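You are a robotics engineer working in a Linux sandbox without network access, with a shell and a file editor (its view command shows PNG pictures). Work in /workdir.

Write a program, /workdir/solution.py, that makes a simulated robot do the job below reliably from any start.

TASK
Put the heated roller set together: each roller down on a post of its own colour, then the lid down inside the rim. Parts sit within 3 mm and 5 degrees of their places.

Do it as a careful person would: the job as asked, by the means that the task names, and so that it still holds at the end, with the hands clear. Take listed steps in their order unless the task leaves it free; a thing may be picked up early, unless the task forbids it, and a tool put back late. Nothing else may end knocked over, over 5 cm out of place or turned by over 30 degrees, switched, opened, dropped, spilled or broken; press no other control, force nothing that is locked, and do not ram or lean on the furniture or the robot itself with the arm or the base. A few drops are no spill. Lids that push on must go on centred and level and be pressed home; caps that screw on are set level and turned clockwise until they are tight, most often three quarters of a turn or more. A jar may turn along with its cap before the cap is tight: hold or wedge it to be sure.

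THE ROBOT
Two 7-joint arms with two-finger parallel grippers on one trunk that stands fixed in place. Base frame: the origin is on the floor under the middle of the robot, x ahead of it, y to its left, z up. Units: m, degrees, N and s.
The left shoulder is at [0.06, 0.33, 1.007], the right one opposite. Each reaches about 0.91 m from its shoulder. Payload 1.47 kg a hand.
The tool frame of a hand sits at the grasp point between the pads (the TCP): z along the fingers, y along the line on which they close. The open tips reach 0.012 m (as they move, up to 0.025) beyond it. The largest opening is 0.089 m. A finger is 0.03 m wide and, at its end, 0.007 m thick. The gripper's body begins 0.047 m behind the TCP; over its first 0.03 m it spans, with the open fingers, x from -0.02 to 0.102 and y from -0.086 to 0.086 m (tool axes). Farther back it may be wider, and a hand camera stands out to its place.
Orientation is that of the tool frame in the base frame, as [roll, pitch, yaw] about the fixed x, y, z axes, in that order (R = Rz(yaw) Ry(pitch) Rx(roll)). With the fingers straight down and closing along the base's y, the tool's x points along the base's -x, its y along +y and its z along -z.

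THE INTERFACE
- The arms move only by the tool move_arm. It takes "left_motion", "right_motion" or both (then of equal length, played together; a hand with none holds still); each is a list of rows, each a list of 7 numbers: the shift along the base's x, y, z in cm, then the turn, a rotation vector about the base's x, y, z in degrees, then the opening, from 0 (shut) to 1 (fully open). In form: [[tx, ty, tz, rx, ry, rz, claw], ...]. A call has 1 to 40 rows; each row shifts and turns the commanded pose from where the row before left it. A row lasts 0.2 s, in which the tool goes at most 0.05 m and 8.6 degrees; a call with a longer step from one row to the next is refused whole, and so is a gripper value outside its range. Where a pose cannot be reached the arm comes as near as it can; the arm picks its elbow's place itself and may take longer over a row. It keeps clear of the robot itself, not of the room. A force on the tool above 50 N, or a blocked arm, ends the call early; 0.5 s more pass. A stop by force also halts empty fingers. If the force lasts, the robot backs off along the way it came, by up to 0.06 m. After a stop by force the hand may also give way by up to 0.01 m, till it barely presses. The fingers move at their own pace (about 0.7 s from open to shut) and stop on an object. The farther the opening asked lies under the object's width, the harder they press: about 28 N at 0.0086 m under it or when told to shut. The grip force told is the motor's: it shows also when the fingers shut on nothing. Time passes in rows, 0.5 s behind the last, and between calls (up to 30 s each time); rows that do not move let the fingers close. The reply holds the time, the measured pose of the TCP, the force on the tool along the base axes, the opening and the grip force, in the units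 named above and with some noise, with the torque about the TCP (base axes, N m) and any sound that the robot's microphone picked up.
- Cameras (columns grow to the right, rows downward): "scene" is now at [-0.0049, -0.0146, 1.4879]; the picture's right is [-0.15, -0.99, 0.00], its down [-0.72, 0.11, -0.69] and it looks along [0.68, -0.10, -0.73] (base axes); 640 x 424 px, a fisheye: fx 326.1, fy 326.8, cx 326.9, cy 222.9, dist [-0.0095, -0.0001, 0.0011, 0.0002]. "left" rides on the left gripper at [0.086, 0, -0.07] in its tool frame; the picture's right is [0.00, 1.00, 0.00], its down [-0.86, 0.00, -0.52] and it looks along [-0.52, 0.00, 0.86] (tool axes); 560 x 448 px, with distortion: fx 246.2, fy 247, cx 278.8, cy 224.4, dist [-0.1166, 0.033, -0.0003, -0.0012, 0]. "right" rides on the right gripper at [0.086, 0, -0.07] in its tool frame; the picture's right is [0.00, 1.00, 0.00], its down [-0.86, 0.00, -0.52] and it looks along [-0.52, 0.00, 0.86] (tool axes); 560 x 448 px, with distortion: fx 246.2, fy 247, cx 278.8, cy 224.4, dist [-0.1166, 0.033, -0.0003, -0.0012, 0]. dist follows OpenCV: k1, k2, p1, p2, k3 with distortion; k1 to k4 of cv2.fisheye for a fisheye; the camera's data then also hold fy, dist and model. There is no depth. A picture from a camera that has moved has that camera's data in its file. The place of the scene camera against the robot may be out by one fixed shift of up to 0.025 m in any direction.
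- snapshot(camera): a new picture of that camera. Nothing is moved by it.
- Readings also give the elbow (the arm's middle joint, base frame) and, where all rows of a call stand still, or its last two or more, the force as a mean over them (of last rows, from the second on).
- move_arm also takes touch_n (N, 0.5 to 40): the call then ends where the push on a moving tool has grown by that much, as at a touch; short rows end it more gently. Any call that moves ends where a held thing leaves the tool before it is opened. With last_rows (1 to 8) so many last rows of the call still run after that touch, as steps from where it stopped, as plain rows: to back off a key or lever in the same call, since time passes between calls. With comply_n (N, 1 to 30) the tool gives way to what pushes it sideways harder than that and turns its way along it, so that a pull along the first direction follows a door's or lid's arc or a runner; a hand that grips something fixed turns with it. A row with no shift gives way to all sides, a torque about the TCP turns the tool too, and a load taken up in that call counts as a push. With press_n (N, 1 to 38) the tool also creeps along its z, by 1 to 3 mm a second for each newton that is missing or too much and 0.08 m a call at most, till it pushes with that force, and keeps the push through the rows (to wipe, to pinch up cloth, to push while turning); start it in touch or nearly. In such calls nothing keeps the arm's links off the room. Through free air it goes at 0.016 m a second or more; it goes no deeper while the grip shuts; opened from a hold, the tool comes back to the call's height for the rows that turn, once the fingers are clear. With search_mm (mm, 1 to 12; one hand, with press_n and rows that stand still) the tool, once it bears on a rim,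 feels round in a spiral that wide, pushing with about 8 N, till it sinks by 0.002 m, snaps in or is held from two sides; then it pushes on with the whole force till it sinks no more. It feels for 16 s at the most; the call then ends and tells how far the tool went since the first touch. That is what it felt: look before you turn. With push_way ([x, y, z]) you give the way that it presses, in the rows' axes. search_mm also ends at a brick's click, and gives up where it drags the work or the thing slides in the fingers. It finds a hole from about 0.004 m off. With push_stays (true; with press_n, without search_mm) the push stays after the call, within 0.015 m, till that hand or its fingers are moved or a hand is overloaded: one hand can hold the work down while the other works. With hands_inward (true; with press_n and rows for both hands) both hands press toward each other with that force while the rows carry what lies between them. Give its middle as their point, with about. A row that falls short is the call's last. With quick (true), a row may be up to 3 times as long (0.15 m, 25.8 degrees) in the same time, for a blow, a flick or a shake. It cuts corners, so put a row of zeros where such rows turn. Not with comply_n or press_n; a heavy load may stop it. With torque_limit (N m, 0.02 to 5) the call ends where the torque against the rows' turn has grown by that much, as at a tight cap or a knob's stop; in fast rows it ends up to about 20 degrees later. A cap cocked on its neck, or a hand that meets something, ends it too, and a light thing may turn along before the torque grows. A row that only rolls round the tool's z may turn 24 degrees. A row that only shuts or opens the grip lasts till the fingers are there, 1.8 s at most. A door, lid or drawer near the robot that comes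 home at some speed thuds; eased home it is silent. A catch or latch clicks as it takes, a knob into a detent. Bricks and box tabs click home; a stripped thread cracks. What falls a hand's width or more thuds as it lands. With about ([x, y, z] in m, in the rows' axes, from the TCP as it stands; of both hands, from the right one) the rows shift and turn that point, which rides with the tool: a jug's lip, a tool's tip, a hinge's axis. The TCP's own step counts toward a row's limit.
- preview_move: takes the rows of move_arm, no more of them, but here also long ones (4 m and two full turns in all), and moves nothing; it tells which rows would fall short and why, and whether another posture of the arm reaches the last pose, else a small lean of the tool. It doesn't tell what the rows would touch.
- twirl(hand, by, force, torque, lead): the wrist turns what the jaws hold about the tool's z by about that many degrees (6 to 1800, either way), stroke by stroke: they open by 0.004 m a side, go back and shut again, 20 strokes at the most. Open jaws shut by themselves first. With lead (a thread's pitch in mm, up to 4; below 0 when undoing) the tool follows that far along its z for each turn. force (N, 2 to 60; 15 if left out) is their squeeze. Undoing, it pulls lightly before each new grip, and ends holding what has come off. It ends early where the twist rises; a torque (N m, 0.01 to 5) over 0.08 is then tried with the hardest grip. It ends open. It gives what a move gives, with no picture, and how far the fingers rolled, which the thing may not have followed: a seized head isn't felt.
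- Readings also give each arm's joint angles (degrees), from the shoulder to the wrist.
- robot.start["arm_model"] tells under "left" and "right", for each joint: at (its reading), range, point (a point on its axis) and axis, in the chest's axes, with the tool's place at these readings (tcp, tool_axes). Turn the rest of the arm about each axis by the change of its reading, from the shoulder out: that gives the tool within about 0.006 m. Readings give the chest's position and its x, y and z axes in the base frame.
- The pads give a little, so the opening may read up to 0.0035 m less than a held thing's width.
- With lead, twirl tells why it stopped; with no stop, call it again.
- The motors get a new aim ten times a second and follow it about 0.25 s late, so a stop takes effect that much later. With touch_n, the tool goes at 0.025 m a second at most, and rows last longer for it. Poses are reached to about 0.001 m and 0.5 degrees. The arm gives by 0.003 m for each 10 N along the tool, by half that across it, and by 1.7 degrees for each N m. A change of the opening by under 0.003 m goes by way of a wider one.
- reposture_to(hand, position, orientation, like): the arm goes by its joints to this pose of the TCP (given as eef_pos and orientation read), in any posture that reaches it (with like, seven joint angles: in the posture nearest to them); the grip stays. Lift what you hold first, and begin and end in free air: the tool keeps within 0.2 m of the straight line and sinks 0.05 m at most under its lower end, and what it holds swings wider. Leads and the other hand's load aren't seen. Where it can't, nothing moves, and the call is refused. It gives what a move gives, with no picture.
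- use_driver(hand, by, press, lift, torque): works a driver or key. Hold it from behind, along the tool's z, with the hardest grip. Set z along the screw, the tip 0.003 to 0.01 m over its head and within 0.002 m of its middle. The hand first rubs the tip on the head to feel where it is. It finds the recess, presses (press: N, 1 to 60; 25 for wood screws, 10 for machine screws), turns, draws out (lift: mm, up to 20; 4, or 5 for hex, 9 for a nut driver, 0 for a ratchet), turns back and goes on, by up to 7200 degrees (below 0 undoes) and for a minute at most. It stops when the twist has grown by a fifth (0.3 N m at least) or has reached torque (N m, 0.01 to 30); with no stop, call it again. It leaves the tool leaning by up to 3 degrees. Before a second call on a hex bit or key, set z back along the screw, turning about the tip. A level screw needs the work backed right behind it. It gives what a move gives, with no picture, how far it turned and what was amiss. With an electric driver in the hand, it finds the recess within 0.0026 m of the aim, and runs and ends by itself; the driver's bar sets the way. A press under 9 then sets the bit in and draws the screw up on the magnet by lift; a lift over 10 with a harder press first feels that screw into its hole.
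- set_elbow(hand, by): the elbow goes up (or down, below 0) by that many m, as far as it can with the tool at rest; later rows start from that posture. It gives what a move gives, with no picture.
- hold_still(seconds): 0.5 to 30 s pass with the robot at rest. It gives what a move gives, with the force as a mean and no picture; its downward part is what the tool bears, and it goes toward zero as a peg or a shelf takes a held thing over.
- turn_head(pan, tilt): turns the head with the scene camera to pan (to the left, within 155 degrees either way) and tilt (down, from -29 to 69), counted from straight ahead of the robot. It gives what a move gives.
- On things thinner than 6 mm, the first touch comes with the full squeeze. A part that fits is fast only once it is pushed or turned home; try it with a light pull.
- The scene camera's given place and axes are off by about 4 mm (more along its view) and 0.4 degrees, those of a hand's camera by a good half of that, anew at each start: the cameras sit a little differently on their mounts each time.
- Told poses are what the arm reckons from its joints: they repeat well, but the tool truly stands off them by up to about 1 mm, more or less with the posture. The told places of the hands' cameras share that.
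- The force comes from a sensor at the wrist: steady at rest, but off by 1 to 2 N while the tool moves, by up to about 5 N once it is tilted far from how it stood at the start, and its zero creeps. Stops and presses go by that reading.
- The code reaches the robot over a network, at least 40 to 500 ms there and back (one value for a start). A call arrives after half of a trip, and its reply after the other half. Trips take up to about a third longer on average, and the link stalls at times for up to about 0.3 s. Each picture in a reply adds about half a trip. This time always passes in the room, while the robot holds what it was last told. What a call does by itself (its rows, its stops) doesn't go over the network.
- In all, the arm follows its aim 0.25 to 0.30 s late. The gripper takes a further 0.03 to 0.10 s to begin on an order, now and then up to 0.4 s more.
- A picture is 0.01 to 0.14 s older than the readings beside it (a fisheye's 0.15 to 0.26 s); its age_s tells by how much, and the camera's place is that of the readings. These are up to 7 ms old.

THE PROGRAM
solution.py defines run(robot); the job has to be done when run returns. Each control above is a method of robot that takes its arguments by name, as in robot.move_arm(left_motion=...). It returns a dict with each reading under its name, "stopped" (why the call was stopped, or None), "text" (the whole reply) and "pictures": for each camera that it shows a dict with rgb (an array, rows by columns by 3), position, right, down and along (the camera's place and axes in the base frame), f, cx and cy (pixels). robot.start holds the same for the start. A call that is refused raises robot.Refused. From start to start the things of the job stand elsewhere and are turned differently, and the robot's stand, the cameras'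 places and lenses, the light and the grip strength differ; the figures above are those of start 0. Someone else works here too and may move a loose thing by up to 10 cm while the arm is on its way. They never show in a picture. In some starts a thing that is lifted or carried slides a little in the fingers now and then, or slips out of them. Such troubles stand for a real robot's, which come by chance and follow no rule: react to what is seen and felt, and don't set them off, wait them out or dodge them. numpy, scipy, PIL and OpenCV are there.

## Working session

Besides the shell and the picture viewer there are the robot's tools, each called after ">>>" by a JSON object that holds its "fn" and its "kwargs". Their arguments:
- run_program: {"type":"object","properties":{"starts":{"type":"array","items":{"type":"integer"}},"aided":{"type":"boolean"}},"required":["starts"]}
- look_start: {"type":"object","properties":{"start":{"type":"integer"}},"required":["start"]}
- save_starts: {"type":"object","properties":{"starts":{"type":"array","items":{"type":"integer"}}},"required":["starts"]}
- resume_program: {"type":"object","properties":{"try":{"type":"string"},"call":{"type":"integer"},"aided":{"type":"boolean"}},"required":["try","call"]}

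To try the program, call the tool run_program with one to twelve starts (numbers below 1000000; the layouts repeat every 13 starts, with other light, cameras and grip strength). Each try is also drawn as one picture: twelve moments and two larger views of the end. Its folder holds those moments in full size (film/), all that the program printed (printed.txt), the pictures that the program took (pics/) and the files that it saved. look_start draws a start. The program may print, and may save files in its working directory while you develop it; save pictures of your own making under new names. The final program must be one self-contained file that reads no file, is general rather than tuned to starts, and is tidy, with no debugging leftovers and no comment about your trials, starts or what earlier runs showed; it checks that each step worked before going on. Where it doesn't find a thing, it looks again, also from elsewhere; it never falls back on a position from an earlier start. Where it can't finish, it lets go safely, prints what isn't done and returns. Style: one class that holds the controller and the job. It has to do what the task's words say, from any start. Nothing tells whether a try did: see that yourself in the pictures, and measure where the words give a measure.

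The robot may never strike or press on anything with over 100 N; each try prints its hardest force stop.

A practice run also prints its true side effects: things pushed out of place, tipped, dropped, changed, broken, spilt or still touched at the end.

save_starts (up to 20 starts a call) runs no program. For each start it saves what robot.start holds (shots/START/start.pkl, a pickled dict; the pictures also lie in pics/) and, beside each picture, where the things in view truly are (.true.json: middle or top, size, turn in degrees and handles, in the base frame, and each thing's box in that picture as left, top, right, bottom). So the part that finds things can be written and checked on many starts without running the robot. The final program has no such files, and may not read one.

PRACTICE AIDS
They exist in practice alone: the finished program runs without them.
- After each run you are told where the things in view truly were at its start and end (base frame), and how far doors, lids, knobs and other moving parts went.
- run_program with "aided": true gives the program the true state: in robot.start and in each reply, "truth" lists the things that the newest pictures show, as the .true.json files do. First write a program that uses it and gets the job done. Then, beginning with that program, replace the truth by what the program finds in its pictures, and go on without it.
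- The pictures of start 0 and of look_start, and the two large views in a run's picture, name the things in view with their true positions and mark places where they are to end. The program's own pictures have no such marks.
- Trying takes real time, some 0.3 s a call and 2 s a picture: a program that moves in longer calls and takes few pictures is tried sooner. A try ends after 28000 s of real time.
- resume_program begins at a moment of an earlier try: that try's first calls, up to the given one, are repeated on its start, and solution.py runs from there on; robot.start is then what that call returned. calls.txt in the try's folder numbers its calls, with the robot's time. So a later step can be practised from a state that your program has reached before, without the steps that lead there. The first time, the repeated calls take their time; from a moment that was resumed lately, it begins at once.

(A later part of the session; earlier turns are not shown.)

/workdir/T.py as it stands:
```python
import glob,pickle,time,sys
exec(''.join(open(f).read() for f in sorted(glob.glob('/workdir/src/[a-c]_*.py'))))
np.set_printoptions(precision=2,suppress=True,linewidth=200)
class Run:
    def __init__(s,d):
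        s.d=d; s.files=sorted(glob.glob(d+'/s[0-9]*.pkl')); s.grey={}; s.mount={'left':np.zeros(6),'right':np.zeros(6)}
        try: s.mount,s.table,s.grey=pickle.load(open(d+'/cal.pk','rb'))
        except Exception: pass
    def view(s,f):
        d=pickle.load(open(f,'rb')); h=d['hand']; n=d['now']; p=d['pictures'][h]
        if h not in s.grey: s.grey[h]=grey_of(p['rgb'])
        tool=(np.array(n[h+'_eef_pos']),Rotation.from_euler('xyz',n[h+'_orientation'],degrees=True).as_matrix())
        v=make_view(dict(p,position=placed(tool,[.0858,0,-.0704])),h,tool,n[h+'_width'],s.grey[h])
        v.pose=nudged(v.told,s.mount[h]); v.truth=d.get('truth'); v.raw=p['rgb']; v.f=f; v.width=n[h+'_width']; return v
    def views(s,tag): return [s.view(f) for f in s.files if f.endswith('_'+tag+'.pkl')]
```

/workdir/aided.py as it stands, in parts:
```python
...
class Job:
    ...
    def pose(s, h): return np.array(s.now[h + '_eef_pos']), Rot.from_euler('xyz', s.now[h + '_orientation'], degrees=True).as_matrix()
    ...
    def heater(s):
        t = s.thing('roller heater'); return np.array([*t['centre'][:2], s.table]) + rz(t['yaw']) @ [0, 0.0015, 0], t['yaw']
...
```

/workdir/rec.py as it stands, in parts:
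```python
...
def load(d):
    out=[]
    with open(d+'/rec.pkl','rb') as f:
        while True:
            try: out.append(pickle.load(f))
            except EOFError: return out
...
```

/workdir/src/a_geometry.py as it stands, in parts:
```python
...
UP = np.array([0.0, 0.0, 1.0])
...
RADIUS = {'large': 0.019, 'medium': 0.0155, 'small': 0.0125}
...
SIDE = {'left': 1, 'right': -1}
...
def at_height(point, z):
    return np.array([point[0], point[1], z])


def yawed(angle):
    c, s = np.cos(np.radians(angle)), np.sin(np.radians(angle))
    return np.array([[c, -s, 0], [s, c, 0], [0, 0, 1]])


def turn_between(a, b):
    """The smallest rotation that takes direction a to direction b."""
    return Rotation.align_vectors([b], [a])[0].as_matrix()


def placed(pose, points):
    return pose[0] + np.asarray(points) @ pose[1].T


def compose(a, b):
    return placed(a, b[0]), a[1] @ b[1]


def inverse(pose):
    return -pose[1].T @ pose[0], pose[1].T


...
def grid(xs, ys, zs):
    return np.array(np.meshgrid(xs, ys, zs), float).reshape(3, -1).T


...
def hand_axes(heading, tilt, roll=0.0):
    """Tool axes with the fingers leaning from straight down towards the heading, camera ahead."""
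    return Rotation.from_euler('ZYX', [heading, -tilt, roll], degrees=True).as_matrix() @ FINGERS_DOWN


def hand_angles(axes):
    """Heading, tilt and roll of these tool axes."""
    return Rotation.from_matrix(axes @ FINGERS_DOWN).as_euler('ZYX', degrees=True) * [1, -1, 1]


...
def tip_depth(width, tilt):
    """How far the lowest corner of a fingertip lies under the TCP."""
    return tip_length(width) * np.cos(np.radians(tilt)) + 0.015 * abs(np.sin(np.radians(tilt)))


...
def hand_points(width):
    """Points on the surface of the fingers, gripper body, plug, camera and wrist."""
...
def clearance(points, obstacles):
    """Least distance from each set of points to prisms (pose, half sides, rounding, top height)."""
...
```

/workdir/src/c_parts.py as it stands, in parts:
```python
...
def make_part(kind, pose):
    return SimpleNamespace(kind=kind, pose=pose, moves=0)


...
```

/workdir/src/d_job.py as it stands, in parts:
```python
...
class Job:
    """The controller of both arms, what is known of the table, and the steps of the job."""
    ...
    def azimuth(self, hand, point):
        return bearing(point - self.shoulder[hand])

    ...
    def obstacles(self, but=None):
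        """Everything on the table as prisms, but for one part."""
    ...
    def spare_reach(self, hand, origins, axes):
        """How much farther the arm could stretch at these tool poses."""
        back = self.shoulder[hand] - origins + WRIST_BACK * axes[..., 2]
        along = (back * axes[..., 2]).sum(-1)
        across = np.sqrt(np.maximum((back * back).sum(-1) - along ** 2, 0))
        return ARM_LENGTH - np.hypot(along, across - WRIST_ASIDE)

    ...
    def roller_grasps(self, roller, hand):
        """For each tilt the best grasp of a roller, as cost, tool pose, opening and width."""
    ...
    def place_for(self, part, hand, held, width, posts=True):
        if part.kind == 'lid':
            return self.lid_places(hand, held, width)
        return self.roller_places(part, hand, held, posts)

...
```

>>> {"fn": "run_program", "kwargs": {"starts": [0,3,4,5,6,7,8,9,10,11,12,13]}}

```text
start 0: the program ran to its end; ended at 326 s after 176 calls; force stops 0; side effects: none; picture: runs/009_start0/film.png
truly, at the start (base frame, m): roller heater middle [0.715, -0.224, 0.785], turned -78.0 degrees; large roller middle [0.729, -0.021, 0.771], turned -5.0 degrees; large roller middle [0.737, 0.184, 0.771], turned -75.0 degrees; medium roller middle [0.536, 0.121, 0.771], turned 137.0 degrees; medium roller middle [0.559, -0.066, 0.771], turned 157.0 degrees; medium roller middle [0.655, 0.168, 0.771], turned 79.0 degrees; medium roller middle [0.61, 0.037, 0.771], turned 63.0 degrees; small roller middle [0.885, 0.068, 0.771], turned -153.0 degrees; small roller middle [0.615, -0.411, 0.771], turned -160.0 degrees; heater lid middle [0.674, -0.545, 0.789], turned 21.0 degrees
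truly, at the end (base frame, m): roller heater middle [0.715, -0.224, 0.785], turned -78.0 degrees; large roller middle [0.727, -0.135, 0.813], turned -14.0 degrees; large roller middle [0.673, -0.147, 0.813], turned -64.0 degrees; medium roller middle [0.695, -0.256, 0.813], turned 102.0 degrees; medium roller middle [0.684, -0.202, 0.813], turned 78.0 degrees; medium roller middle [0.739, -0.19, 0.813], turned 54.0 degrees; medium roller middle [0.751, -0.245, 0.813], turned 36.0 degrees; small roller middle [0.762, -0.3, 0.813], turned 166.0 degrees; small roller middle [0.707, -0.311, 0.813], turned -151.0 degrees; heater lid middle [0.717, -0.223, 0.831], turned -78.0 degrees
The set is put together.

start 3: the program ran to its end; ended at 272 s after 156 calls; force stops 0; side effects: none; picture: runs/009_start3/film.png
truly, at the start (base frame, m): roller heater middle [0.715, -0.361, 0.785], turned 163.0 degrees; large roller middle [0.563, 0.072, 0.771], turned 155.0 degrees; large roller middle [0.791, -0.042, 0.771], turned 74.0 degrees; medium roller middle [0.527, -0.309, 0.771], turned 150.0 degrees; medium roller middle [0.675, -0.213, 0.771], turned 10.0 degrees; medium roller middle [0.635, -0.02, 0.771], turned -3.0 degrees; medium roller middle [0.538, -0.073, 0.771], turned 175.0 degrees; small roller middle [0.675, 0.068, 0.771], turned 90.0 degrees; small roller middle [0.558, -0.178, 0.771], turned -101.0 degrees; heater lid middle [0.663, -0.628, 0.789], turned 41.0 degrees
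truly, at the end (base frame, m): roller heater middle [0.715, -0.361, 0.785], turned 163.0 degrees; large roller middle [0.786, -0.415, 0.813], turned 109.0 degrees; large roller middle [0.803, -0.361, 0.813], turned 105.0 degrees; medium roller middle [0.68, -0.382, 0.813], turned 132.0 degrees; medium roller middle [0.75, -0.345, 0.813], turned -1.0 degrees; medium roller middle [0.697, -0.328, 0.813], turned -32.0 degrees; medium roller middle [0.733, -0.399, 0.813], turned 131.0 degrees; small roller middle [0.643, -0.312, 0.813], turned 57.0 degrees; small roller middle [0.626, -0.365, 0.813], turned -118.0 degrees; heater lid middle [0.715, -0.363, 0.831], turned -17.0 degrees
The set is put together.

start 4: the program ran to its end; ended at 391 s after 208 calls; force stops 0; side effects: none; picture: runs/009_start4/film.png
truly, at the start (base frame, m): roller heater middle [0.682, -0.2, 0.785], turned -90.0 degrees; large roller middle [0.553, -0.3, 0.771], turned -43.0 degrees; large roller middle [0.7, 0.148, 0.771], turned 138.0 degrees; medium roller middle [0.632, 0.105, 0.771], turned 114.0 degrees; medium roller middle [0.573, -0.115, 0.771], turned 100.0 degrees; medium roller middle [0.818, -0.037, 0.771], turned -32.0 degrees; medium roller middle [0.692, 0.013, 0.771], turned -42.0 degrees; small roller middle [0.816, -0.115, 0.771], turned -137.0 degrees; small roller middle [0.578, 0.032, 0.771], turned -29.0 degrees; heater lid middle [0.614, -0.484, 0.789], turned 84.0 degrees
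truly, at the end (base frame, m): roller heater middle [0.682, -0.2, 0.785], turned -90.0 degrees; large roller middle [0.657, -0.116, 0.813], turned -24.0 degrees; large roller middle [0.714, -0.116, 0.813], turned 116.0 degrees; medium roller middle [0.657, -0.228, 0.813], turned 83.0 degrees; medium roller middle [0.657, -0.172, 0.813], turned 152.0 degrees; medium roller middle [0.713, -0.172, 0.813], turned 117.0 degrees; medium roller middle [0.713, -0.228, 0.813], turned -63.0 degrees; small roller middle [0.713, -0.284, 0.813], turned -175.0 degrees; small roller middle [0.657, -0.284, 0.813], turned -56.0 degrees; heater lid middle [0.685, -0.2, 0.831], turned -90.0 degrees
Looking again, because the medium roller slipped out of the fingers
The set is put together.

start 5: the program ran to its end; ended at 437 s after 222 calls; force stops 0; side effects: none; picture: runs/009_start5/film.png
truly, at the start (base frame, m): roller heater middle [0.678, -0.205, 0.785], turned -4.0 degrees; large roller middle [0.785, -0.037, 0.771], turned -132.0 degrees; large roller middle [0.575, 0.066, 0.771], turned 143.0 degrees; medium roller middle [0.544, 0.138, 0.771], turned 170.0 degrees; medium roller middle [0.689, 0.193, 0.771], turned -111.0 degrees; medium roller middle [0.719, -0.051, 0.771], turned 23.0 degrees; medium roller middle [0.582, 0.003, 0.771], turned 20.0 degrees; small roller middle [0.723, 0.131, 0.771], turned -81.0 degrees; small roller middle [0.571, -0.051, 0.771], turned 74.0 degrees; heater lid middle [0.651, -0.45, 0.789], turned -135.0 degrees
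truly, at the end (base frame, m): roller heater middle [0.679, -0.205, 0.785], turned -4.0 degrees; large roller middle [0.598, -0.168, 0.813], turned -143.0 degrees; large roller middle [0.593, -0.225, 0.813], turned 112.0 degrees; medium roller middle [0.709, -0.176, 0.813], turned 126.0 degrees; medium roller middle [0.653, -0.172, 0.813], turned -132.0 degrees; medium roller middle [0.705, -0.232, 0.813], turned 8.0 degrees; medium roller middle [0.649, -0.228, 0.813], turned -66.0 degrees; small roller middle [0.765, -0.18, 0.813], turned -98.0 degrees; small roller middle [0.761, -0.236, 0.813], turned 53.0 degrees; heater lid middle [0.679, -0.202, 0.831], turned 176.0 degrees
Looking again, because the medium roller slipped out of the fingers
Looking again, because the arm fell short
Looking again, because the lid slipped out of the fingers
The set is put together.

start 6: the program ran to its end; ended at 429 s after 237 calls; force stops 0; side effects: none; picture: runs/009_start6/film.png
truly, at the start (base frame, m): roller heater middle [0.69, -0.189, 0.785], turned -14.0 degrees; large roller middle [0.765, -0.035, 0.771], turned 83.0 degrees; large roller middle [0.624, 0.042, 0.771], turned 144.0 degrees; medium roller middle [0.696, -0.037, 0.771], turned -62.0 degrees; medium roller middle [0.538, 0.052, 0.771], turned 127.0 degrees; medium roller middle [0.728, 0.155, 0.771], turned 17.0 degrees; medium roller middle [0.785, 0.03, 0.771], turned 83.0 degrees; small roller middle [0.517, 0.212, 0.771], turned 129.0 degrees; small roller middle [0.545, 0.136, 0.771], turned 115.0 degrees; heater lid middle [0.676, -0.468, 0.789], turned -72.0 degrees
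truly, at the end (base frame, m): roller heater middle [0.69, -0.189, 0.785], turned -14.0 degrees; large roller middle [0.603, -0.193, 0.813], turned 113.0 degrees; large roller middle [0.617, -0.138, 0.813], turned 133.0 degrees; medium roller middle [0.725, -0.166, 0.813], turned -72.0 degrees; medium roller middle [0.657, -0.207, 0.813], turned 96.0 degrees; medium roller middle [0.712, -0.221, 0.813], turned -27.0 degrees; medium roller middle [0.671, -0.152, 0.813], turned 49.0 degrees; small roller middle [0.779, -0.18, 0.813], turned 71.0 degrees; small roller middle [0.766, -0.235, 0.813], turned 79.0 degrees; heater lid middle [0.692, -0.186, 0.831], turned -14.0 degrees
Looking again, because the heater is not where it was
The set is put together.

start 7: the program ran to its end; ended at 260 s after 155 calls; force stops 0; side effects: none; picture: runs/009_start7/film.png
truly, at the start (base frame, m): roller heater middle [0.728, -0.312, 0.785], turned 1.0 degrees; large roller middle [0.534, -0.243, 0.771], turned 29.0 degrees; large roller middle [0.661, -0.054, 0.771], turned -132.0 degrees; medium roller middle [0.741, -0.13, 0.771], turned 21.0 degrees; medium roller middle [0.532, 0.004, 0.771], turned -152.0 degrees; medium roller middle [0.64, 0.013, 0.771], turned -77.0 degrees; medium roller middle [0.566, -0.135, 0.771], turned -114.0 degrees; small roller middle [0.728, -0.192, 0.771], turned 88.0 degrees; small roller middle [0.704, 0.114, 0.771], turned -66.0 degrees; heater lid middle [0.701, -0.547, 0.789], turned 156.0 degrees
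truly, at the end (base frame, m): roller heater middle [0.728, -0.312, 0.785], turned 1.0 degrees; large roller middle [0.645, -0.34, 0.813], turned 19.0 degrees; large roller middle [0.643, -0.284, 0.813], turned -112.0 degrees; medium roller middle [0.7, -0.282, 0.813], turned -18.0 degrees; medium roller middle [0.756, -0.281, 0.813], turned 172.0 degrees; medium roller middle [0.701, -0.338, 0.813], turned -107.0 degrees; medium roller middle [0.757, -0.337, 0.813], turned -135.0 degrees; small roller middle [0.812, -0.28, 0.813], turned 129.0 degrees; heater lid middle [0.728, -0.309, 0.831], turned -179.0 degrees
The set is put together.

start 8: the program ran to its end; ended at 489 s after 249 calls; force stops 0; side effects: none; picture: runs/009_start8/film.png
truly, at the start (base frame, m): roller heater middle [0.619, -0.067, 0.785], turned 7.0 degrees; large roller middle [0.751, 0.16, 0.771], turned 140.0 degrees; large roller middle [0.735, 0.316, 0.771], turned -63.0 degrees; medium roller middle [0.617, 0.203, 0.771], turned 166.0 degrees; medium roller middle [0.603, -0.215, 0.771], turned -176.0 degrees; medium roller middle [0.832, -0.005, 0.771], turned -121.0 degrees; medium roller middle [0.62, 0.127, 0.771], turned -170.0 degrees; small roller middle [0.542, 0.255, 0.771], turned 30.0 degrees; small roller middle [0.851, -0.137, 0.771], turned 9.0 degrees; heater lid middle [0.708, -0.393, 0.789], turned -66.0 degrees
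truly, at the end (base frame, m): roller heater middle [0.619, -0.067, 0.785], turned 7.0 degrees; large roller middle [0.533, -0.047, 0.813], turned 116.0 degrees; large roller middle [0.539, -0.102, 0.813], turned -137.0 degrees; medium roller middle [0.651, -0.088, 0.813], turned 126.0 degrees; medium roller middle [0.644, -0.033, 0.813], turned -161.0 degrees; medium roller middle [0.595, -0.096, 0.813], turned -136.0 degrees; medium roller middle [0.588, -0.039, 0.813], turned -165.0 degrees; small roller middle [0.7, -0.026, 0.813], turned -80.0 degrees; small roller middle [0.706, -0.082, 0.813], turned 18.0 degrees; heater lid middle [0.62, -0.064, 0.831], turned 7.0 degrees
Looking again, because the small roller slipped out of the fingers
Looking again, because the small roller slipped out of the fingers
Looking again, because the small roller slipped out of the fingers
The set is put together.

start 9: the program ran to its end; ended at 357 s after 182 calls; force stops 0; side effects: none; picture: runs/009_start9/film.png
truly, at the start (base frame, m): roller heater middle [0.67, -0.192, 0.785], turned 177.0 degrees; large roller middle [0.668, -0.048, 0.771], turned 104.0 degrees; large roller middle [0.652, 0.043, 0.771], turned -114.0 degrees; medium roller middle [0.688, 0.229, 0.771], turned 48.0 degrees; medium roller middle [0.74, 0.151, 0.771], turned 164.0 degrees; medium roller middle [0.752, 0.079, 0.771], turned -7.0 degrees; medium roller middle [0.594, 0.147, 0.771], turned 160.0 degrees; small roller middle [0.565, -0.019, 0.771], turned -51.0 degrees; small roller middle [0.807, -0.058, 0.771], turned 169.0 degrees; heater lid middle [0.64, -0.392, 0.789], turned -157.0 degrees
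truly, at the end (base frame, m): roller heater middle [0.67, -0.192, 0.785], turned 177.0 degrees; large roller middle [0.752, -0.228, 0.813], turned 86.0 degrees; large roller middle [0.755, -0.171, 0.813], turned -78.0 degrees; medium roller middle [0.7, -0.169, 0.813], turned 42.0 degrees; medium roller middle [0.64, -0.221, 0.813], turned 130.0 degrees; medium roller middle [0.696, -0.225, 0.813], turned -31.0 degrees; medium roller middle [0.643, -0.165, 0.813], turned 133.0 degrees; small roller middle [0.588, -0.162, 0.813], turned -53.0 degrees; small roller middle [0.584, -0.217, 0.813], turned 163.0 degrees; heater lid middle [0.67, -0.195, 0.831], turned 177.0 degrees
Looking again, because the fingers did not close on the large roller
The set is put together.

start 10: the program ran to its end; ended at 295 s after 171 calls; force stops 0; side effects: none; picture: runs/009_start10/film.png
truly, at the start (base frame, m): roller heater middle [0.712, -0.32, 0.785], turned 176.0 degrees; large roller middle [0.714, 0.082, 0.771], turned -164.0 degrees; large roller middle [0.619, -0.129, 0.771], turned -70.0 degrees; medium roller middle [0.826, -0.11, 0.771], turned 81.0 degrees; medium roller middle [0.723, -0.084, 0.771], turned -40.0 degrees; medium roller middle [0.543, -0.099, 0.771], turned -85.0 degrees; medium roller middle [0.897, 0.124, 0.771], turned 27.0 degrees; small roller middle [0.62, -0.024, 0.771], turned 146.0 degrees; small roller middle [0.533, 0.045, 0.771], turned -86.0 degrees; heater lid middle [0.636, -0.58, 0.789], turned 105.0 degrees
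truly, at the end (base frame, m): roller heater middle [0.712, -0.32, 0.785], turned 176.0 degrees; large roller middle [0.798, -0.3, 0.813], turned -136.0 degrees; large roller middle [0.794, -0.355, 0.813], turned -89.0 degrees; medium roller middle [0.742, -0.296, 0.813], turned 58.0 degrees; medium roller middle [0.683, -0.348, 0.813], turned -60.0 degrees; medium roller middle [0.739, -0.353, 0.813], turned -110.0 degrees; medium roller middle [0.687, -0.293, 0.813], turned -32.0 degrees; small roller middle [0.627, -0.344, 0.813], turned 118.0 degrees; small roller middle [0.63, -0.288, 0.813], turned -115.0 degrees; heater lid middle [0.713, -0.322, 0.831], turned 176.0 degrees
The set is put together.

start 11: the program ran to its end; ended at 407 s after 191 calls; force stops 0; side effects: none; picture: runs/009_start11/film.png
truly, at the start (base frame, m): roller heater middle [0.732, -0.15, 0.785], turned -90.0 degrees; large roller middle [0.696, 0.077, 0.771], turned -178.0 degrees; large roller middle [0.694, 0.015, 0.771], turned -34.0 degrees; medium roller middle [0.886, -0.086, 0.771], turned -152.0 degrees; medium roller middle [0.624, -0.109, 0.771], turned 32.0 degrees; medium roller middle [0.837, 0.026, 0.771], turned -72.0 degrees; medium roller middle [0.634, 0.105, 0.771], turned 30.0 degrees; small roller middle [0.605, 0.019, 0.771], turned 148.0 degrees; small roller middle [0.599, -0.191, 0.771], turned -82.0 degrees; heater lid middle [0.706, -0.435, 0.789], turned -101.0 degrees
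truly, at the end (base frame, m): roller heater middle [0.732, -0.15, 0.785], turned -90.0 degrees; large roller middle [0.707, -0.066, 0.813], turned 173.0 degrees; large roller middle [0.747, 0.01, 0.759], turned -87.0 degrees; medium roller middle [0.886, -0.086, 0.771], turned -152.0 degrees; medium roller middle [0.707, -0.178, 0.813], turned 31.0 degrees; medium roller middle [0.708, -0.122, 0.813], turned -110.0 degrees; medium roller middle [0.763, -0.122, 0.813], turned 7.0 degrees; small roller middle [0.763, -0.234, 0.813], turned 115.0 degrees; small roller middle [0.707, -0.235, 0.813], turned -89.0 degrees; heater lid middle [0.706, -0.435, 0.789], turned -101.0 degrees
Looking again, because the large roller slipped out of the fingers
Looking again, because the medium roller slipped out of the fingers
Not done: 1 of the large rollers not on a post.
Not done: 1 of the medium rollers not on a post.
Not done: the lid is not down inside the rim.

start 12: the program ran to its end; ended at 422 s after 187 calls; force stops 0; side effects: none; picture: runs/009_start12/film.png
truly, at the start (base frame, m): roller heater middle [0.735, -0.143, 0.785], turned 91.0 degrees; large roller middle [0.863, -0.035, 0.771], turned 87.0 degrees; large roller middle [0.715, 0.063, 0.771], turned -155.0 degrees; medium roller middle [0.849, 0.158, 0.771], turned -44.0 degrees; medium roller middle [0.615, -0.161, 0.771], turned -172.0 degrees; medium roller middle [0.658, 0.014, 0.771], turned -87.0 degrees; medium roller middle [0.573, 0.134, 0.771], turned 160.0 degrees; small roller middle [0.761, 0.24, 0.771], turned -51.0 degrees; small roller middle [0.616, 0.073, 0.771], turned -12.0 degrees; heater lid middle [0.693, -0.426, 0.789], turned -110.0 degrees
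truly, at the end (base frame, m): roller heater middle [0.735, -0.143, 0.785], turned 91.0 degrees; large roller middle [0.706, -0.227, 0.813], turned 55.0 degrees; large roller middle [0.762, -0.226, 0.813], turned -178.0 degrees; medium roller middle [0.761, -0.17, 0.813], turned -100.0 degrees; medium roller middle [0.761, -0.115, 0.813], turned -175.0 degrees; medium roller middle [0.705, -0.171, 0.813], turned -102.0 degrees; medium roller middle [0.705, -0.115, 0.813], turned 133.0 degrees; small roller middle [0.704, -0.059, 0.813], turned -75.0 degrees; small roller middle [0.76, -0.058, 0.813], turned -33.0 degrees; heater lid middle [0.733, -0.143, 0.831], turned -90.0 degrees
The set is put together.

start 13: the program ran to its end; ended at 339 s after 178 calls; force stops 0; side effects: none; picture: runs/009_start13/film.png
truly, at the start (base frame, m): roller heater middle [0.715, -0.224, 0.785], turned -78.0 degrees; large roller middle [0.729, -0.021, 0.771], turned -5.0 degrees; large roller middle [0.737, 0.184, 0.771], turned -75.0 degrees; medium roller middle [0.536, 0.121, 0.771], turned 137.0 degrees; medium roller middle [0.559, -0.066, 0.771], turned 157.0 degrees; medium roller middle [0.655, 0.168, 0.771], turned 79.0 degrees; medium roller middle [0.61, 0.037, 0.771], turned 63.0 degrees; small roller middle [0.885, 0.068, 0.771], turned -153.0 degrees; small roller middle [0.615, -0.411, 0.771], turned -160.0 degrees; heater lid middle [0.674, -0.545, 0.789], turned 21.0 degrees
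truly, at the end (base frame, m): roller heater middle [0.715, -0.224, 0.785], turned -78.0 degrees; large roller middle [0.728, -0.135, 0.813], turned -15.0 degrees; large roller middle [0.672, -0.147, 0.813], turned -63.0 degrees; medium roller middle [0.739, -0.19, 0.813], turned 109.0 degrees; medium roller middle [0.751, -0.244, 0.813], turned 137.0 degrees; medium roller middle [0.696, -0.256, 0.813], turned 47.0 degrees; medium roller middle [0.685, -0.201, 0.813], turned -23.0 degrees; small roller middle [0.762, -0.299, 0.813], turned 167.0 degrees; small roller middle [0.707, -0.312, 0.813], turned -152.0 degrees; heater lid middle [0.718, -0.223, 0.831], turned -78.0 degrees
The set is put together.
```

```bash
cd /workdir; for n in 4 5 6 8 9 11; do echo "== $n"; grep -B3 "RAISED" runs/009_start$n/log.txt | sed -e 's/  */ /g' -e 's/; the commanded.*//' | cut -c1-210; done; echo; grep -A12 "^take_stock" runs/009_start11/log.txt | grep -v "#" | sed 's/  */ /g' | cut -c1-220 | tail -32
```

```text
== 4
measure_load [0.1s] True clear=True held=[-0.0322 0.0001 0.0457] ax[ 0.571 0.002 -0.821] yaw16.7 cap=[278.3098 326.07 ]
 #97 t=178.6 move_arm right rows=7 -> [ 0.7225 -0.1608 0.9136] [ 1.3 35.1 0. ] w=0.0000 F=[0.7, -1.0, -0.7] J=[43, 30, -30, 105, 13, 15, 8] stopped in row 7 (right hand): the held thing left the tool
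 #98 t=179.6 hold_still right rows=0 -> [ 0.7225 -0.1599 0.9131] [ 1.4 35. 0.1] w=0.0000 F=[0.2, -0.2, -1.1] J=[43, 30, -30, 105, 13, 15, 8] 
deliver RAISED RuntimeError('the medium roller slipped out of the fingers')
== 5
feel [0.0s] short=-0.5mm
 #99 t=200.6 move_arm right rows=3 -> [0.5821 0.0029 0.7948] [47.6 25.4 0.1] w=0.0309 F=[0.2, -0.4, 0.0] J=[21, 31, 12, 116, 10, 10, -28] 
 #100 t=202.3 move_arm right rows=5 -> [0.5817 0.0025 0.9117] [47.6 25.3 0.1] w=0.0165 F=[-0.1, -0.1, 0.0] J=[21, 18, 11, 113, 9, 25, -24] heard: thud
pick RAISED RuntimeError('the medium roller slipped out of the fingers')
--
feel [0.0s] short=-0.4mm
 #184 t=368.2 move_arm right rows=3 -> [ 0.6495 -0.4494 0.8487] [45.2 20.2 0. ] w=0.0180 F=[-0.5, -0.3, -0.1] J=[-39, 29, 26, 106, 9, 39, -69] 
 #185 t=369.9 move_arm right rows=5 -> [ 0.6497 -0.4495 0.9656] [45.2 20.1 0. ] w=0.0000 F=[0.3, -0.5, 0.0] J=[-40, 20, 27, 98, 10, 55, -66] 
pick RAISED RuntimeError('the lid slipped out of the fingers')
== 6
 #193 t=345.9 move_arm right rows=11 -> [ 0.6703 -0.2533 0.9887] [73. 20.1 -0.1] w=0.0180 F=[-0.8, 0.2, -1.6] J=[37, 31, -49, 85, 44, 75, -93] 
 #194 snap 67 right
 find_heater n=3 count=159 share=0.24 [ 0.6883 -0.1871 0.7511] ax[0.001 0.001 0.797] yaw-15.1
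track_heater RAISED RuntimeError('the heater is not where it was')
deliver RAISED RuntimeError('the heater is not where it was')
== 8
measure_load [0.1s] True clear=True held=[-0.0249 -0.0002 0.0505] ax[ 0.428 0.003 -0.904] yaw53.5 cap=[274.2894 325.7285]
 #116 t=219.3 move_arm right rows=14 -> [0.6208 0.095 0.9142] [37.2 25.3 -0.2] w=0.0000 F=[1.7, -0.3, 1.2] J=[36, 32, 2, 91, -2, 32, 2] stopped in row 8 (right hand): the held thing left the tool
 #117 t=220.4 hold_still right rows=0 -> [0.6205 0.0967 0.9142] [37.3 25.3 -0.1] w=0.0000 F=[0.4, -0.1, -0.2] J=[36, 32, 2, 91, -2, 32, 1] 
deliver RAISED RuntimeError('the small roller slipped out of the fingers')
--
feel [0.0s] short=1.1mm
 #156 t=300.5 move_arm right rows=3 -> [0.5322 0.1402 0.7701] [49.7 54.9 -0.1] w=0.0240 F=[1.3, -0.6, 2.2] J=[32, 50, 13, 116, -3, -39, -11] 
 #157 t=302.3 move_arm right rows=6 -> [0.5321 0.1394 0.9117] [49.8 54.9 -0.1] w=0.0000 F=[0.4, -0.4, -0.4] J=[29, 28, 16, 122, -2, -24, -8] heard: thud
pick RAISED RuntimeError('the small roller slipped out of the fingers')
--
 #181 t=361.0 move_arm right rows=3 -> [0.5468 0.1636 0.7688] [49.1 54.9 0.5] w=0.0248 F=[0.8, -0.5, -0.5] J=[67, 60, -37, 104, -30, -43, 48] 
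 #182 t=363.1 move_arm right rows=6 -> [0.5469 0.1622 0.9129] [49.1 54.9 0.5] w=0.0000 F=[0.9, -0.3, -0.4] J=[64, 36, -34, 108, -54, -29, 58] stopped in row 6 (right hand): the held thing left the tool
 #183 t=364.2 hold_still right rows=0 -> [0.547 0.1622 0.9129] [49.1 54.9 0.5] w=0.0000 F=[0.8, -0.4, -0.6] J=[64, 36, -34, 108, -54, -29, 58] 
pick RAISED RuntimeError('the small roller slipped out of the fingers')
== 9
feel [0.0s] short=-0.3mm
 #24 t=54.5 move_arm right rows=3 -> [ 0.6676 -0.0487 0.7948] [24.8 24.9 0.2] w=0.0000 F=[-0.4, 0.1, 0.0] J=[27, 38, -2, 103, 4, 14, -3] 
 #25 t=56.5 move_arm right rows=3 -> [ 0.6676 -0.0487 0.7948] [24.8 24.9 0.2] w=0.0619 F=[-0.5, 0.0, 0.0] J=[27, 38, -2, 103, 4, 14, -3] 
pick RAISED RuntimeError('the fingers did not close on the large roller')
== 11
feel [0.0s] short=-0.5mm
 #24 t=55.7 move_arm right rows=3 -> [0.6941 0.013 0.795 ] [65.7 20.2 0.2] w=0.0371 F=[0.1, -0.2, 0.0] J=[12, 53, 20, 76, -3, 38, -42] 
 #25 t=57.4 move_arm right rows=5 -> [0.6944 0.0135 0.9121] [65.7 20.3 0.2] w=0.0000 F=[0.0, 0.1, -0.6] J=[11, 44, 21, 70, -2, 52, -40] 
pick RAISED RuntimeError('the large roller slipped out of the fingers')
--
feel [0.0s] short=-1.1mm
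 #77 t=167.9 move_arm right rows=3 -> [ 0.6238 -0.1088 0.7942] [14.3 24.8 -0.2] w=0.0299 F=[-0.1, -0.1, 0.0] J=[0, 32, 20, 116, -49, 14, 46] 
 #78 t=169.6 move_arm right rows=5 -> [ 0.6238 -0.1092 0.912 ] [14.2 24.8 -0.2] w=0.0000 F=[-0.1, 0.4, -0.1] J=[-11, 19, 35, 116, -29, 27, 29] 
pick RAISED RuntimeError('the medium roller slipped out of the fingers')

 medium [0.6336 0.1052 0.7394] ax[0. 0. 1.] yaw0.0
 small [ 0.5986 -0.1916 0.7394] ax[0. 0. 1.] yaw0.0
 large [0.6963 0.077 0.7394] ax[0. 0. 1.] yaw0.0
 medium [0.8373 0.0252 0.7394] ax[0. 0. 1.] yaw0.0
 medium [ 0.8864 -0.0872 0.7394] ax[0. 0. 1.] yaw0.0
 large [0.7159 0.0077 0.758 ] ax[ 0.999 0.054 -0. ] yaw-178.8
plan [1.4s] large [0.6963 0.077 0.7394] ax[0. 0. 1.] yaw0.0 left cost=0.1 grasp=[0.6963 0.077 0.7954] [-21.7 20. -0. ] open=0.062 post=0 place=[ 0.7071 -0.0667 0.8373] [-30. 20. 0.]
--
take_stock [8.5s] True table=0.7393623270191478 seated=[0, 3] heater=[ 0.735 -0.1507 0.7393] ax[0.001 0.001 1. ] yaw-90.0 lid=[ 0.7058 -0.4361 0.7392] ax[-0. 0. 1.] yaw79.0
 medium [ 0.6226 -0.1084 0.7394] ax[0. 0. 1.] yaw0.0
 small [0.6049 0.0189 0.7394] ax[0. 0. 1.] yaw0.0
 small [ 0.5986 -0.1915 0.7394] ax[0. 0. 1.] yaw0.0
 medium [0.837 0.0252 0.7394] ax[0. 0. 1.] yaw0.0
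 medium [ 0.8864 -0.0873 0.7394] ax[0. 0. 1.] yaw0.0
 large [0.716 0.0077 0.7578] ax[ 0.998 0.056 -0. ] yaw173.3
plan [0.3s] None
plan [1.6s] medium [ 0.6226 -0.1084 0.7394] ax[0. 0. 1.] yaw0.0 right cost=1.0 grasp=[ 0.6226 -0.1084 0.7954] [14. 25. 0.] open=0.055 post=4 place=[ 0.707 -0.1787 0.8374] [15. 25. -0.]
--
take_stock [10.3s] True table=0.7393623270191478 seated=[0, 2, 3, 4, 6, 7] heater=[ 0.7351 -0.1506 0.7394] ax[0.002 0. 1. ] yaw-89.9 lid=[ 0.7059 -0.4363 0.7389] ax[0. 0. 1.] yaw79.0
 medium [ 0.8867 -0.0871 0.7394] ax[0. 0. 1.] yaw0.0
 large [0.7158 0.0078 0.7579] ax[ 0.999 0.051 -0. ] yaw-164.0
plan [0.3s] None
plan [0.1s] None
plan [0.0s] None
--
take_stock [8.6s] True table=0.7393623270191478 seated=[0, 2, 3, 4, 6, 7] heater=[ 0.735 -0.1507 0.7394] ax[0.003 0.001 1. ] yaw-90.0 lid=[ 0.7058 -0.436 0.7396] ax[ 0. -0. 1.] yaw79.0
 medium [ 0.8862 -0.0871 0.7394] ax[0. 0. 1.] yaw0.0
 large [0.7159 0.0079 0.7577] ax[ 0.999 0.052 -0. ] yaw179.5
plan [0.3s] None
plan [0.1s] None
plan [0.0s] None
END False [0, 2, 3, 4, 6, 7] time 407.3
```

View /workdir/runs/009_start7/film.png

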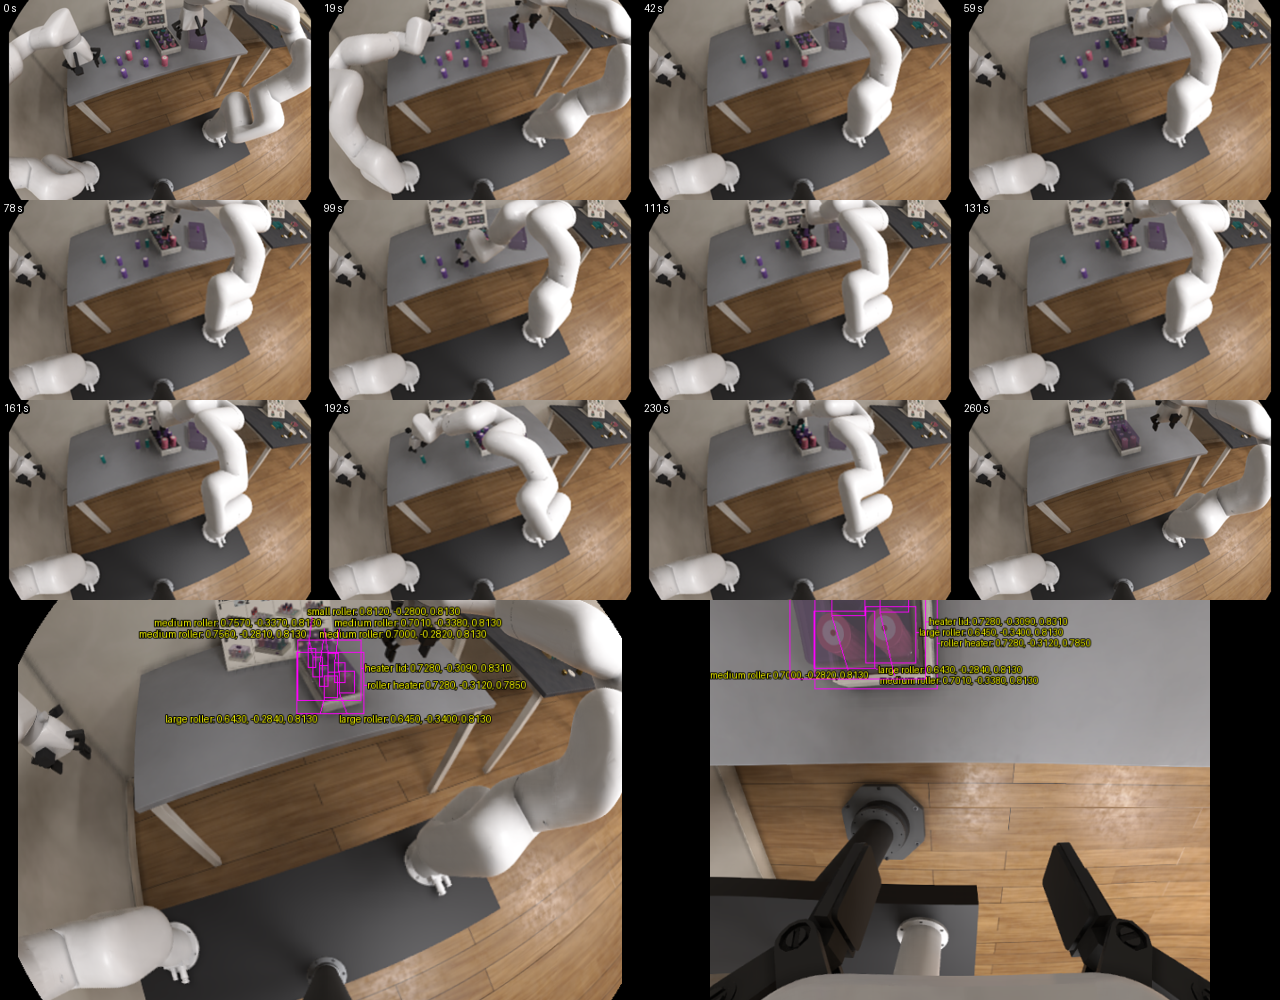

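```bash
cd /workdir && grep -n "move_arm\|reposture" runs/009_start5/log.txt | sed -n '/#100 /,/#125 /p' | sed -e 's/  */ /g' | cut -c1-190 | head -14; cat > sim.py <<'EOF'
from T import *
exec(open('/workdir/src/d_job.py').read())
class R:
    Refused=KeyError
    def preview_move(s,**k): return {'text':'every row is in reach'}
def mk(n,heater,lid,rollers,seated,table=0.74):
    rob=R(); rob.start=pickle.load(open(f'shots/{n}/start.pkl','rb'))
    j=Job(rob); j.use=lambda h:setattr(j,'hand',h); j.table=table
    j.heater=make_part('heater',(np.array([*heater[:2],table]),yawed(heater[2])))
    j.lid=make_part('lid',(np.array([*lid[:2],table]),yawed(lid[2])))
    for k,x,y,*a in rollers:
        j.rollers.append(make_part(k,(np.array([x,y,table]),np.eye(3)) if not a else (np.array([x,y,table+RADIUS[k]]),turn_between(UP,yawed(a[0])[:,0]))))
    j.seated=set(seated)
    j.spots=grid(np.arange(0.55,0.86,0.025),np.arange(-0.4,0.2,0.025),[table])
    return j
EOF
cat > t13.py <<'EOF'
from sim import *
j=mk(11,(0.735,-0.1507,-90),(0.7058,-0.436,79),[('medium',0.8862,-0.0871),('large',0.7159,0.0079,3)],[0,2,3,4,6,7])
print(j.shoulder)
for p in j.rollers:
  for h in SIDE:
    for c,t,o,w in j.roller_grasps(p,h):
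        pl=j.place_for(p,h,compose(inverse(t),p.pose),w)
        print(p.kind,h,round(c,1),hand_angles(t[1]),round(j.spare_reach(h,*t),3),'->',pl.cost)
EOF
python t13.py; grep -B1 -A3 "^plan \[0.[13]s\] None" runs/009_start11/log.txt | grep preview | head
```

```text
172: #100 t=202.3 move_arm right rows=5 -> [0.5817 0.0025 0.9117] [47.6 25.3 0.1] w=0.0165 F=[-0.1, -0.1, 0.0] J=[21, 18, 11, 113, 9, 25, -24] heard: thud
174: #101 t=203.4 reposture_to right rows=0 -> [ 0.5859 -0.008 0.9182] [47.1 25.3 -0.6] w=0.0000 F=[3.3, -4.0, 3.1] J=[21, 17, 10, 113, 8, 26, -24] stopped (right hand): the held thing left 
175: #102 t=206.9 move_arm right rows=13 -> [ 0.5953 -0.4438 1.0345] [ 0.5 24.9 0.6] w=0.0888 F=[0.3, 0.1, 0.1] J=[-4, -4, -10, 118, 9, 41, -20] 
176: #103 t=208.3 reposture_to right rows=0 -> [ 0.4794 -0.4205 1.0272] [-0.1 10.1 -0. ] w=0.0888 F=[-0.3, -0.1, 0.0] J=[19, -20, -28, 127, -9, 60, -5] 
177: #104 t=210.0 move_arm right rows=5 -> [ 0.6006 -0.45 1.039 ] [ 0.3 25. -0.3] w=0.0888 F=[0.0, -0.2, 0.1] J=[21, -3, -34, 117, 6, 42, -18] 
179: #106 t=213.9 move_arm right rows=12 -> [ 0.5996 -0.119 1.0193] [80. 25. 0.3] w=0.0888 F=[0.0, -0.3, 0.5] J=[31, 13, -20, 98, 31, 64, -80] 
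181: #108 t=218.1 move_arm right rows=16 -> [ 0.5803 -0.1001 0.9784] [-30.1 14.8 -0.2] w=0.0888 F=[-0.1, -0.4, -0.2] J=[55, 14, -30, 102, -6, 58, 60] 
183: #110 t=221.0 move_arm right rows=9 -> [ 0.7003 -0.1209 0.9592] [20.1 44.8 0.1] w=0.0888 F=[0.2, -0.5, -0.3] J=[16, 20, 4, 115, 8, 1, -9] 
185: #112 t=224.2 move_arm right rows=11 -> [ 0.4797 -0.4193 1.0271] [-0.1 10.4 0.1] w=0.0888 F=[0.3, -0.3, 0.2] J=[1, -18, -13, 128, -2, 60, -10] 
186: #113 t=226.4 move_arm left rows=7 -> [0.6002 0.2195 1.0392] [ 0. 24.9 -0. ] w=0.0885 F=[0.2, 0.0, -0.2] J=[42, -4, -29, 117, -11, 42, 20] 
188: #115 t=229.8 move_arm left rows=12 -> [0.6197 0.0802 0.9994] [-75. 25. -0.1] w=0.0885 F=[0.1, -0.1, -0.1] J=[38, 18, -24, 95, 34, 59, -75] 
190: #117 t=234.1 move_arm left rows=16 -> [0.5597 0.0204 0.9801] [35.2 15.3 0.1] w=0.0885 F=[0.3, 0.0, -0.3] J=[72, 24, -42, 93, 2, 63, 67] 
192: #119 t=237.2 move_arm left rows=10 -> [ 0.6809 -0.0194 0.9593] [-25.3 44.9 -0. ] w=0.0885 F=[0.5, 0.2, -0.3] J=[41, 26, -12, 105, 4, 4, 3] 
205: #122 t=249.7 move_arm left rows=7 -> [0.5004 0.0333 0.8815] [-23.9 55. -0. ] w=0.0552 F=[0.2, -0.2, 0.0] J=[76, 19, -36, 150, 13, -39, 10] 
{'left': array([0.06, 0.33, 1.01]), 'right': array([ 0.06, -0.33,  1.01])}
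  #59 preview 'every row is in reach'
  #73 preview 'every row is in reach'
  #98 preview 'every row is in reach'
  #113 preview 'every row is in reach'
  #128 preview 'every row is in reach'
  #142 preview 'every row is in reach'
```

```bash
cd /workdir && cat > t13.py <<'EOF'
from sim import *
j=mk(11,(0.735,-0.1507,-90),(0.7058,-0.436,79),[('medium',0.8862,-0.0871),('large',0.7159,0.0079,3)],[0,2,3,4,6,7])
p=j.rollers[0]
for h in SIDE:
  az=j.azimuth(h,p.pose[0])
  for tilt in (30,35,40,45,50,55):
    out=[]
    for dh in (-45,-30,-15,0,15,30,45):
        ax=hand_axes(az+dh,tilt); o=p.pose[0]+0.056*UP
        ab=at_height(o,max(o[2]+0.07,0.915))
        out.append(f"{1000*j.spare_reach(h,o,ax):4.0f}/{1000*j.spare_reach(h,ab,ax):4.0f}/{1000*clearance(placed((o,ax),hand_points(0.055)),j.obstacles(p)):3.0f}")
    print(h,tilt,' '.join(out))
p=j.rollers[1]
for h in SIDE:
  for hd in (3,183):
    for tilt in (-35,-20,0,20,35,55):
        ax=hand_axes(hd,tilt); o=placed(p.pose,0.038*UP); o=o-max(0.7425+tip_depth(0.038,tilt)-o[2],0)/np.cos(np.radians(tilt))*ax[:,2]
        print(h,hd,tilt,f"{1000*j.spare_reach(h,o,ax):4.0f}",[round(1000*clearance(placed((o,ax),hand_points(w)),j.obstacles(p))) for w in (0.062,0.048)],end=' | ')
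    print()
EOF
python t13.py
```

```text
left 30 -126/-132/ 35 -107/-112/ 31  -96/-100/ 28  -92/ -96/ 25  -96/-100/ 21 -107/-112/ 14 -126/-132/ 15
left 35 -116/-120/ 32  -95/ -98/ 31  -83/ -84/ 24  -79/ -80/ 18  -83/ -84/ 12  -95/ -98/  4 -116/-120/  5
left 40 -108/-110/ 29  -85/ -85/ 30  -72/ -70/ 19  -67/ -65/ 13  -72/ -70/  4  -85/ -85/ -1 -108/-110/ -0
left 45 -100/-100/ 27  -76/ -73/ 24  -62/ -58/ 12  -58/ -53/  9  -62/ -58/  1  -76/ -73/ -7 -100/-100/ -7
left 50  -94/ -91/ 23  -69/ -64/ 19  -55/ -48/  8  -52/ -43/  8  -55/ -48/ -4  -69/ -64/ -6  -94/ -91/-10
left 55  -89/ -84/ 18  -63/ -55/ 13  -50/ -39/ -0  -47/ -35/ -0  -50/ -39/ -3  -63/ -55/-10  -89/ -84/ -9
right 30  -62/ -69/ 26  -43/ -49/ 21  -32/ -36/ 14  -28/ -32/ 15  -32/ -36/ 14  -43/ -49/ 21  -62/ -69/ 28
right 35  -52/ -57/ 20  -31/ -34/ 12  -19/ -21/  5  -15/ -16/  4  -19/ -21/  5  -31/ -34/ 12  -52/ -57/ 27
right 40  -44/ -46/ 16  -21/ -21/  5   -8/  -6/  1   -3/  -1/ -1   -8/  -6/  2  -21/ -21/  5  -44/ -46/ 26
right 45  -37/ -36/ 13  -12/ -10/  2    1/   6/ -2    5/  11/ -7    1/   6/ -1  -12/ -10/  2  -37/ -36/ 26
right 50  -31/ -28/  8   -5/   0/  0    8/  16/ -4   12/  21/-13    8/  16/ -4   -5/   0/  1  -31/ -28/ 20
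right 55  -26/ -21/ -0    0/   9/ -1   13/  25/-14   15/  29/-11   13/  25/-14    0/   9/ -0  -26/ -21/ 13
left 3 -35 -189 [-7, -3] | left 3 -20 -126 [-7, -3] | left 3 0  -43 [-7, -3] | left 3 20   30 [-7, -2] | left 3 35   72 [-13, -18] | left 3 55  103 [-14, -16] | 
left 183 -35   72 [-13, -18] | left 183 -20   30 [-7, -2] | left 183 0  -43 [-7, -3] | left 183 20 -126 [-7, -3] | left 183 35 -189 [-7, -3] | left 183 55 -267 [-7, -3] | 
right 3 -35 -203 [-7, -3] | right 3 -20 -138 [-7, -3] | right 3 0  -52 [-7, -3] | right 3 20   24 [-7, -2] | right 3 35   68 [-13, -18] | right 3 55  100 [-14, -16] | 
right 183 -35   68 [-13, -18] | right 183 -20   24 [-7, -2] | right 183 0  -52 [-7, -3] | right 183 20 -138 [-7, -3] | right 183 35 -203 [-7, -3] | right 183 55 -283 [-7, -3] | 
```

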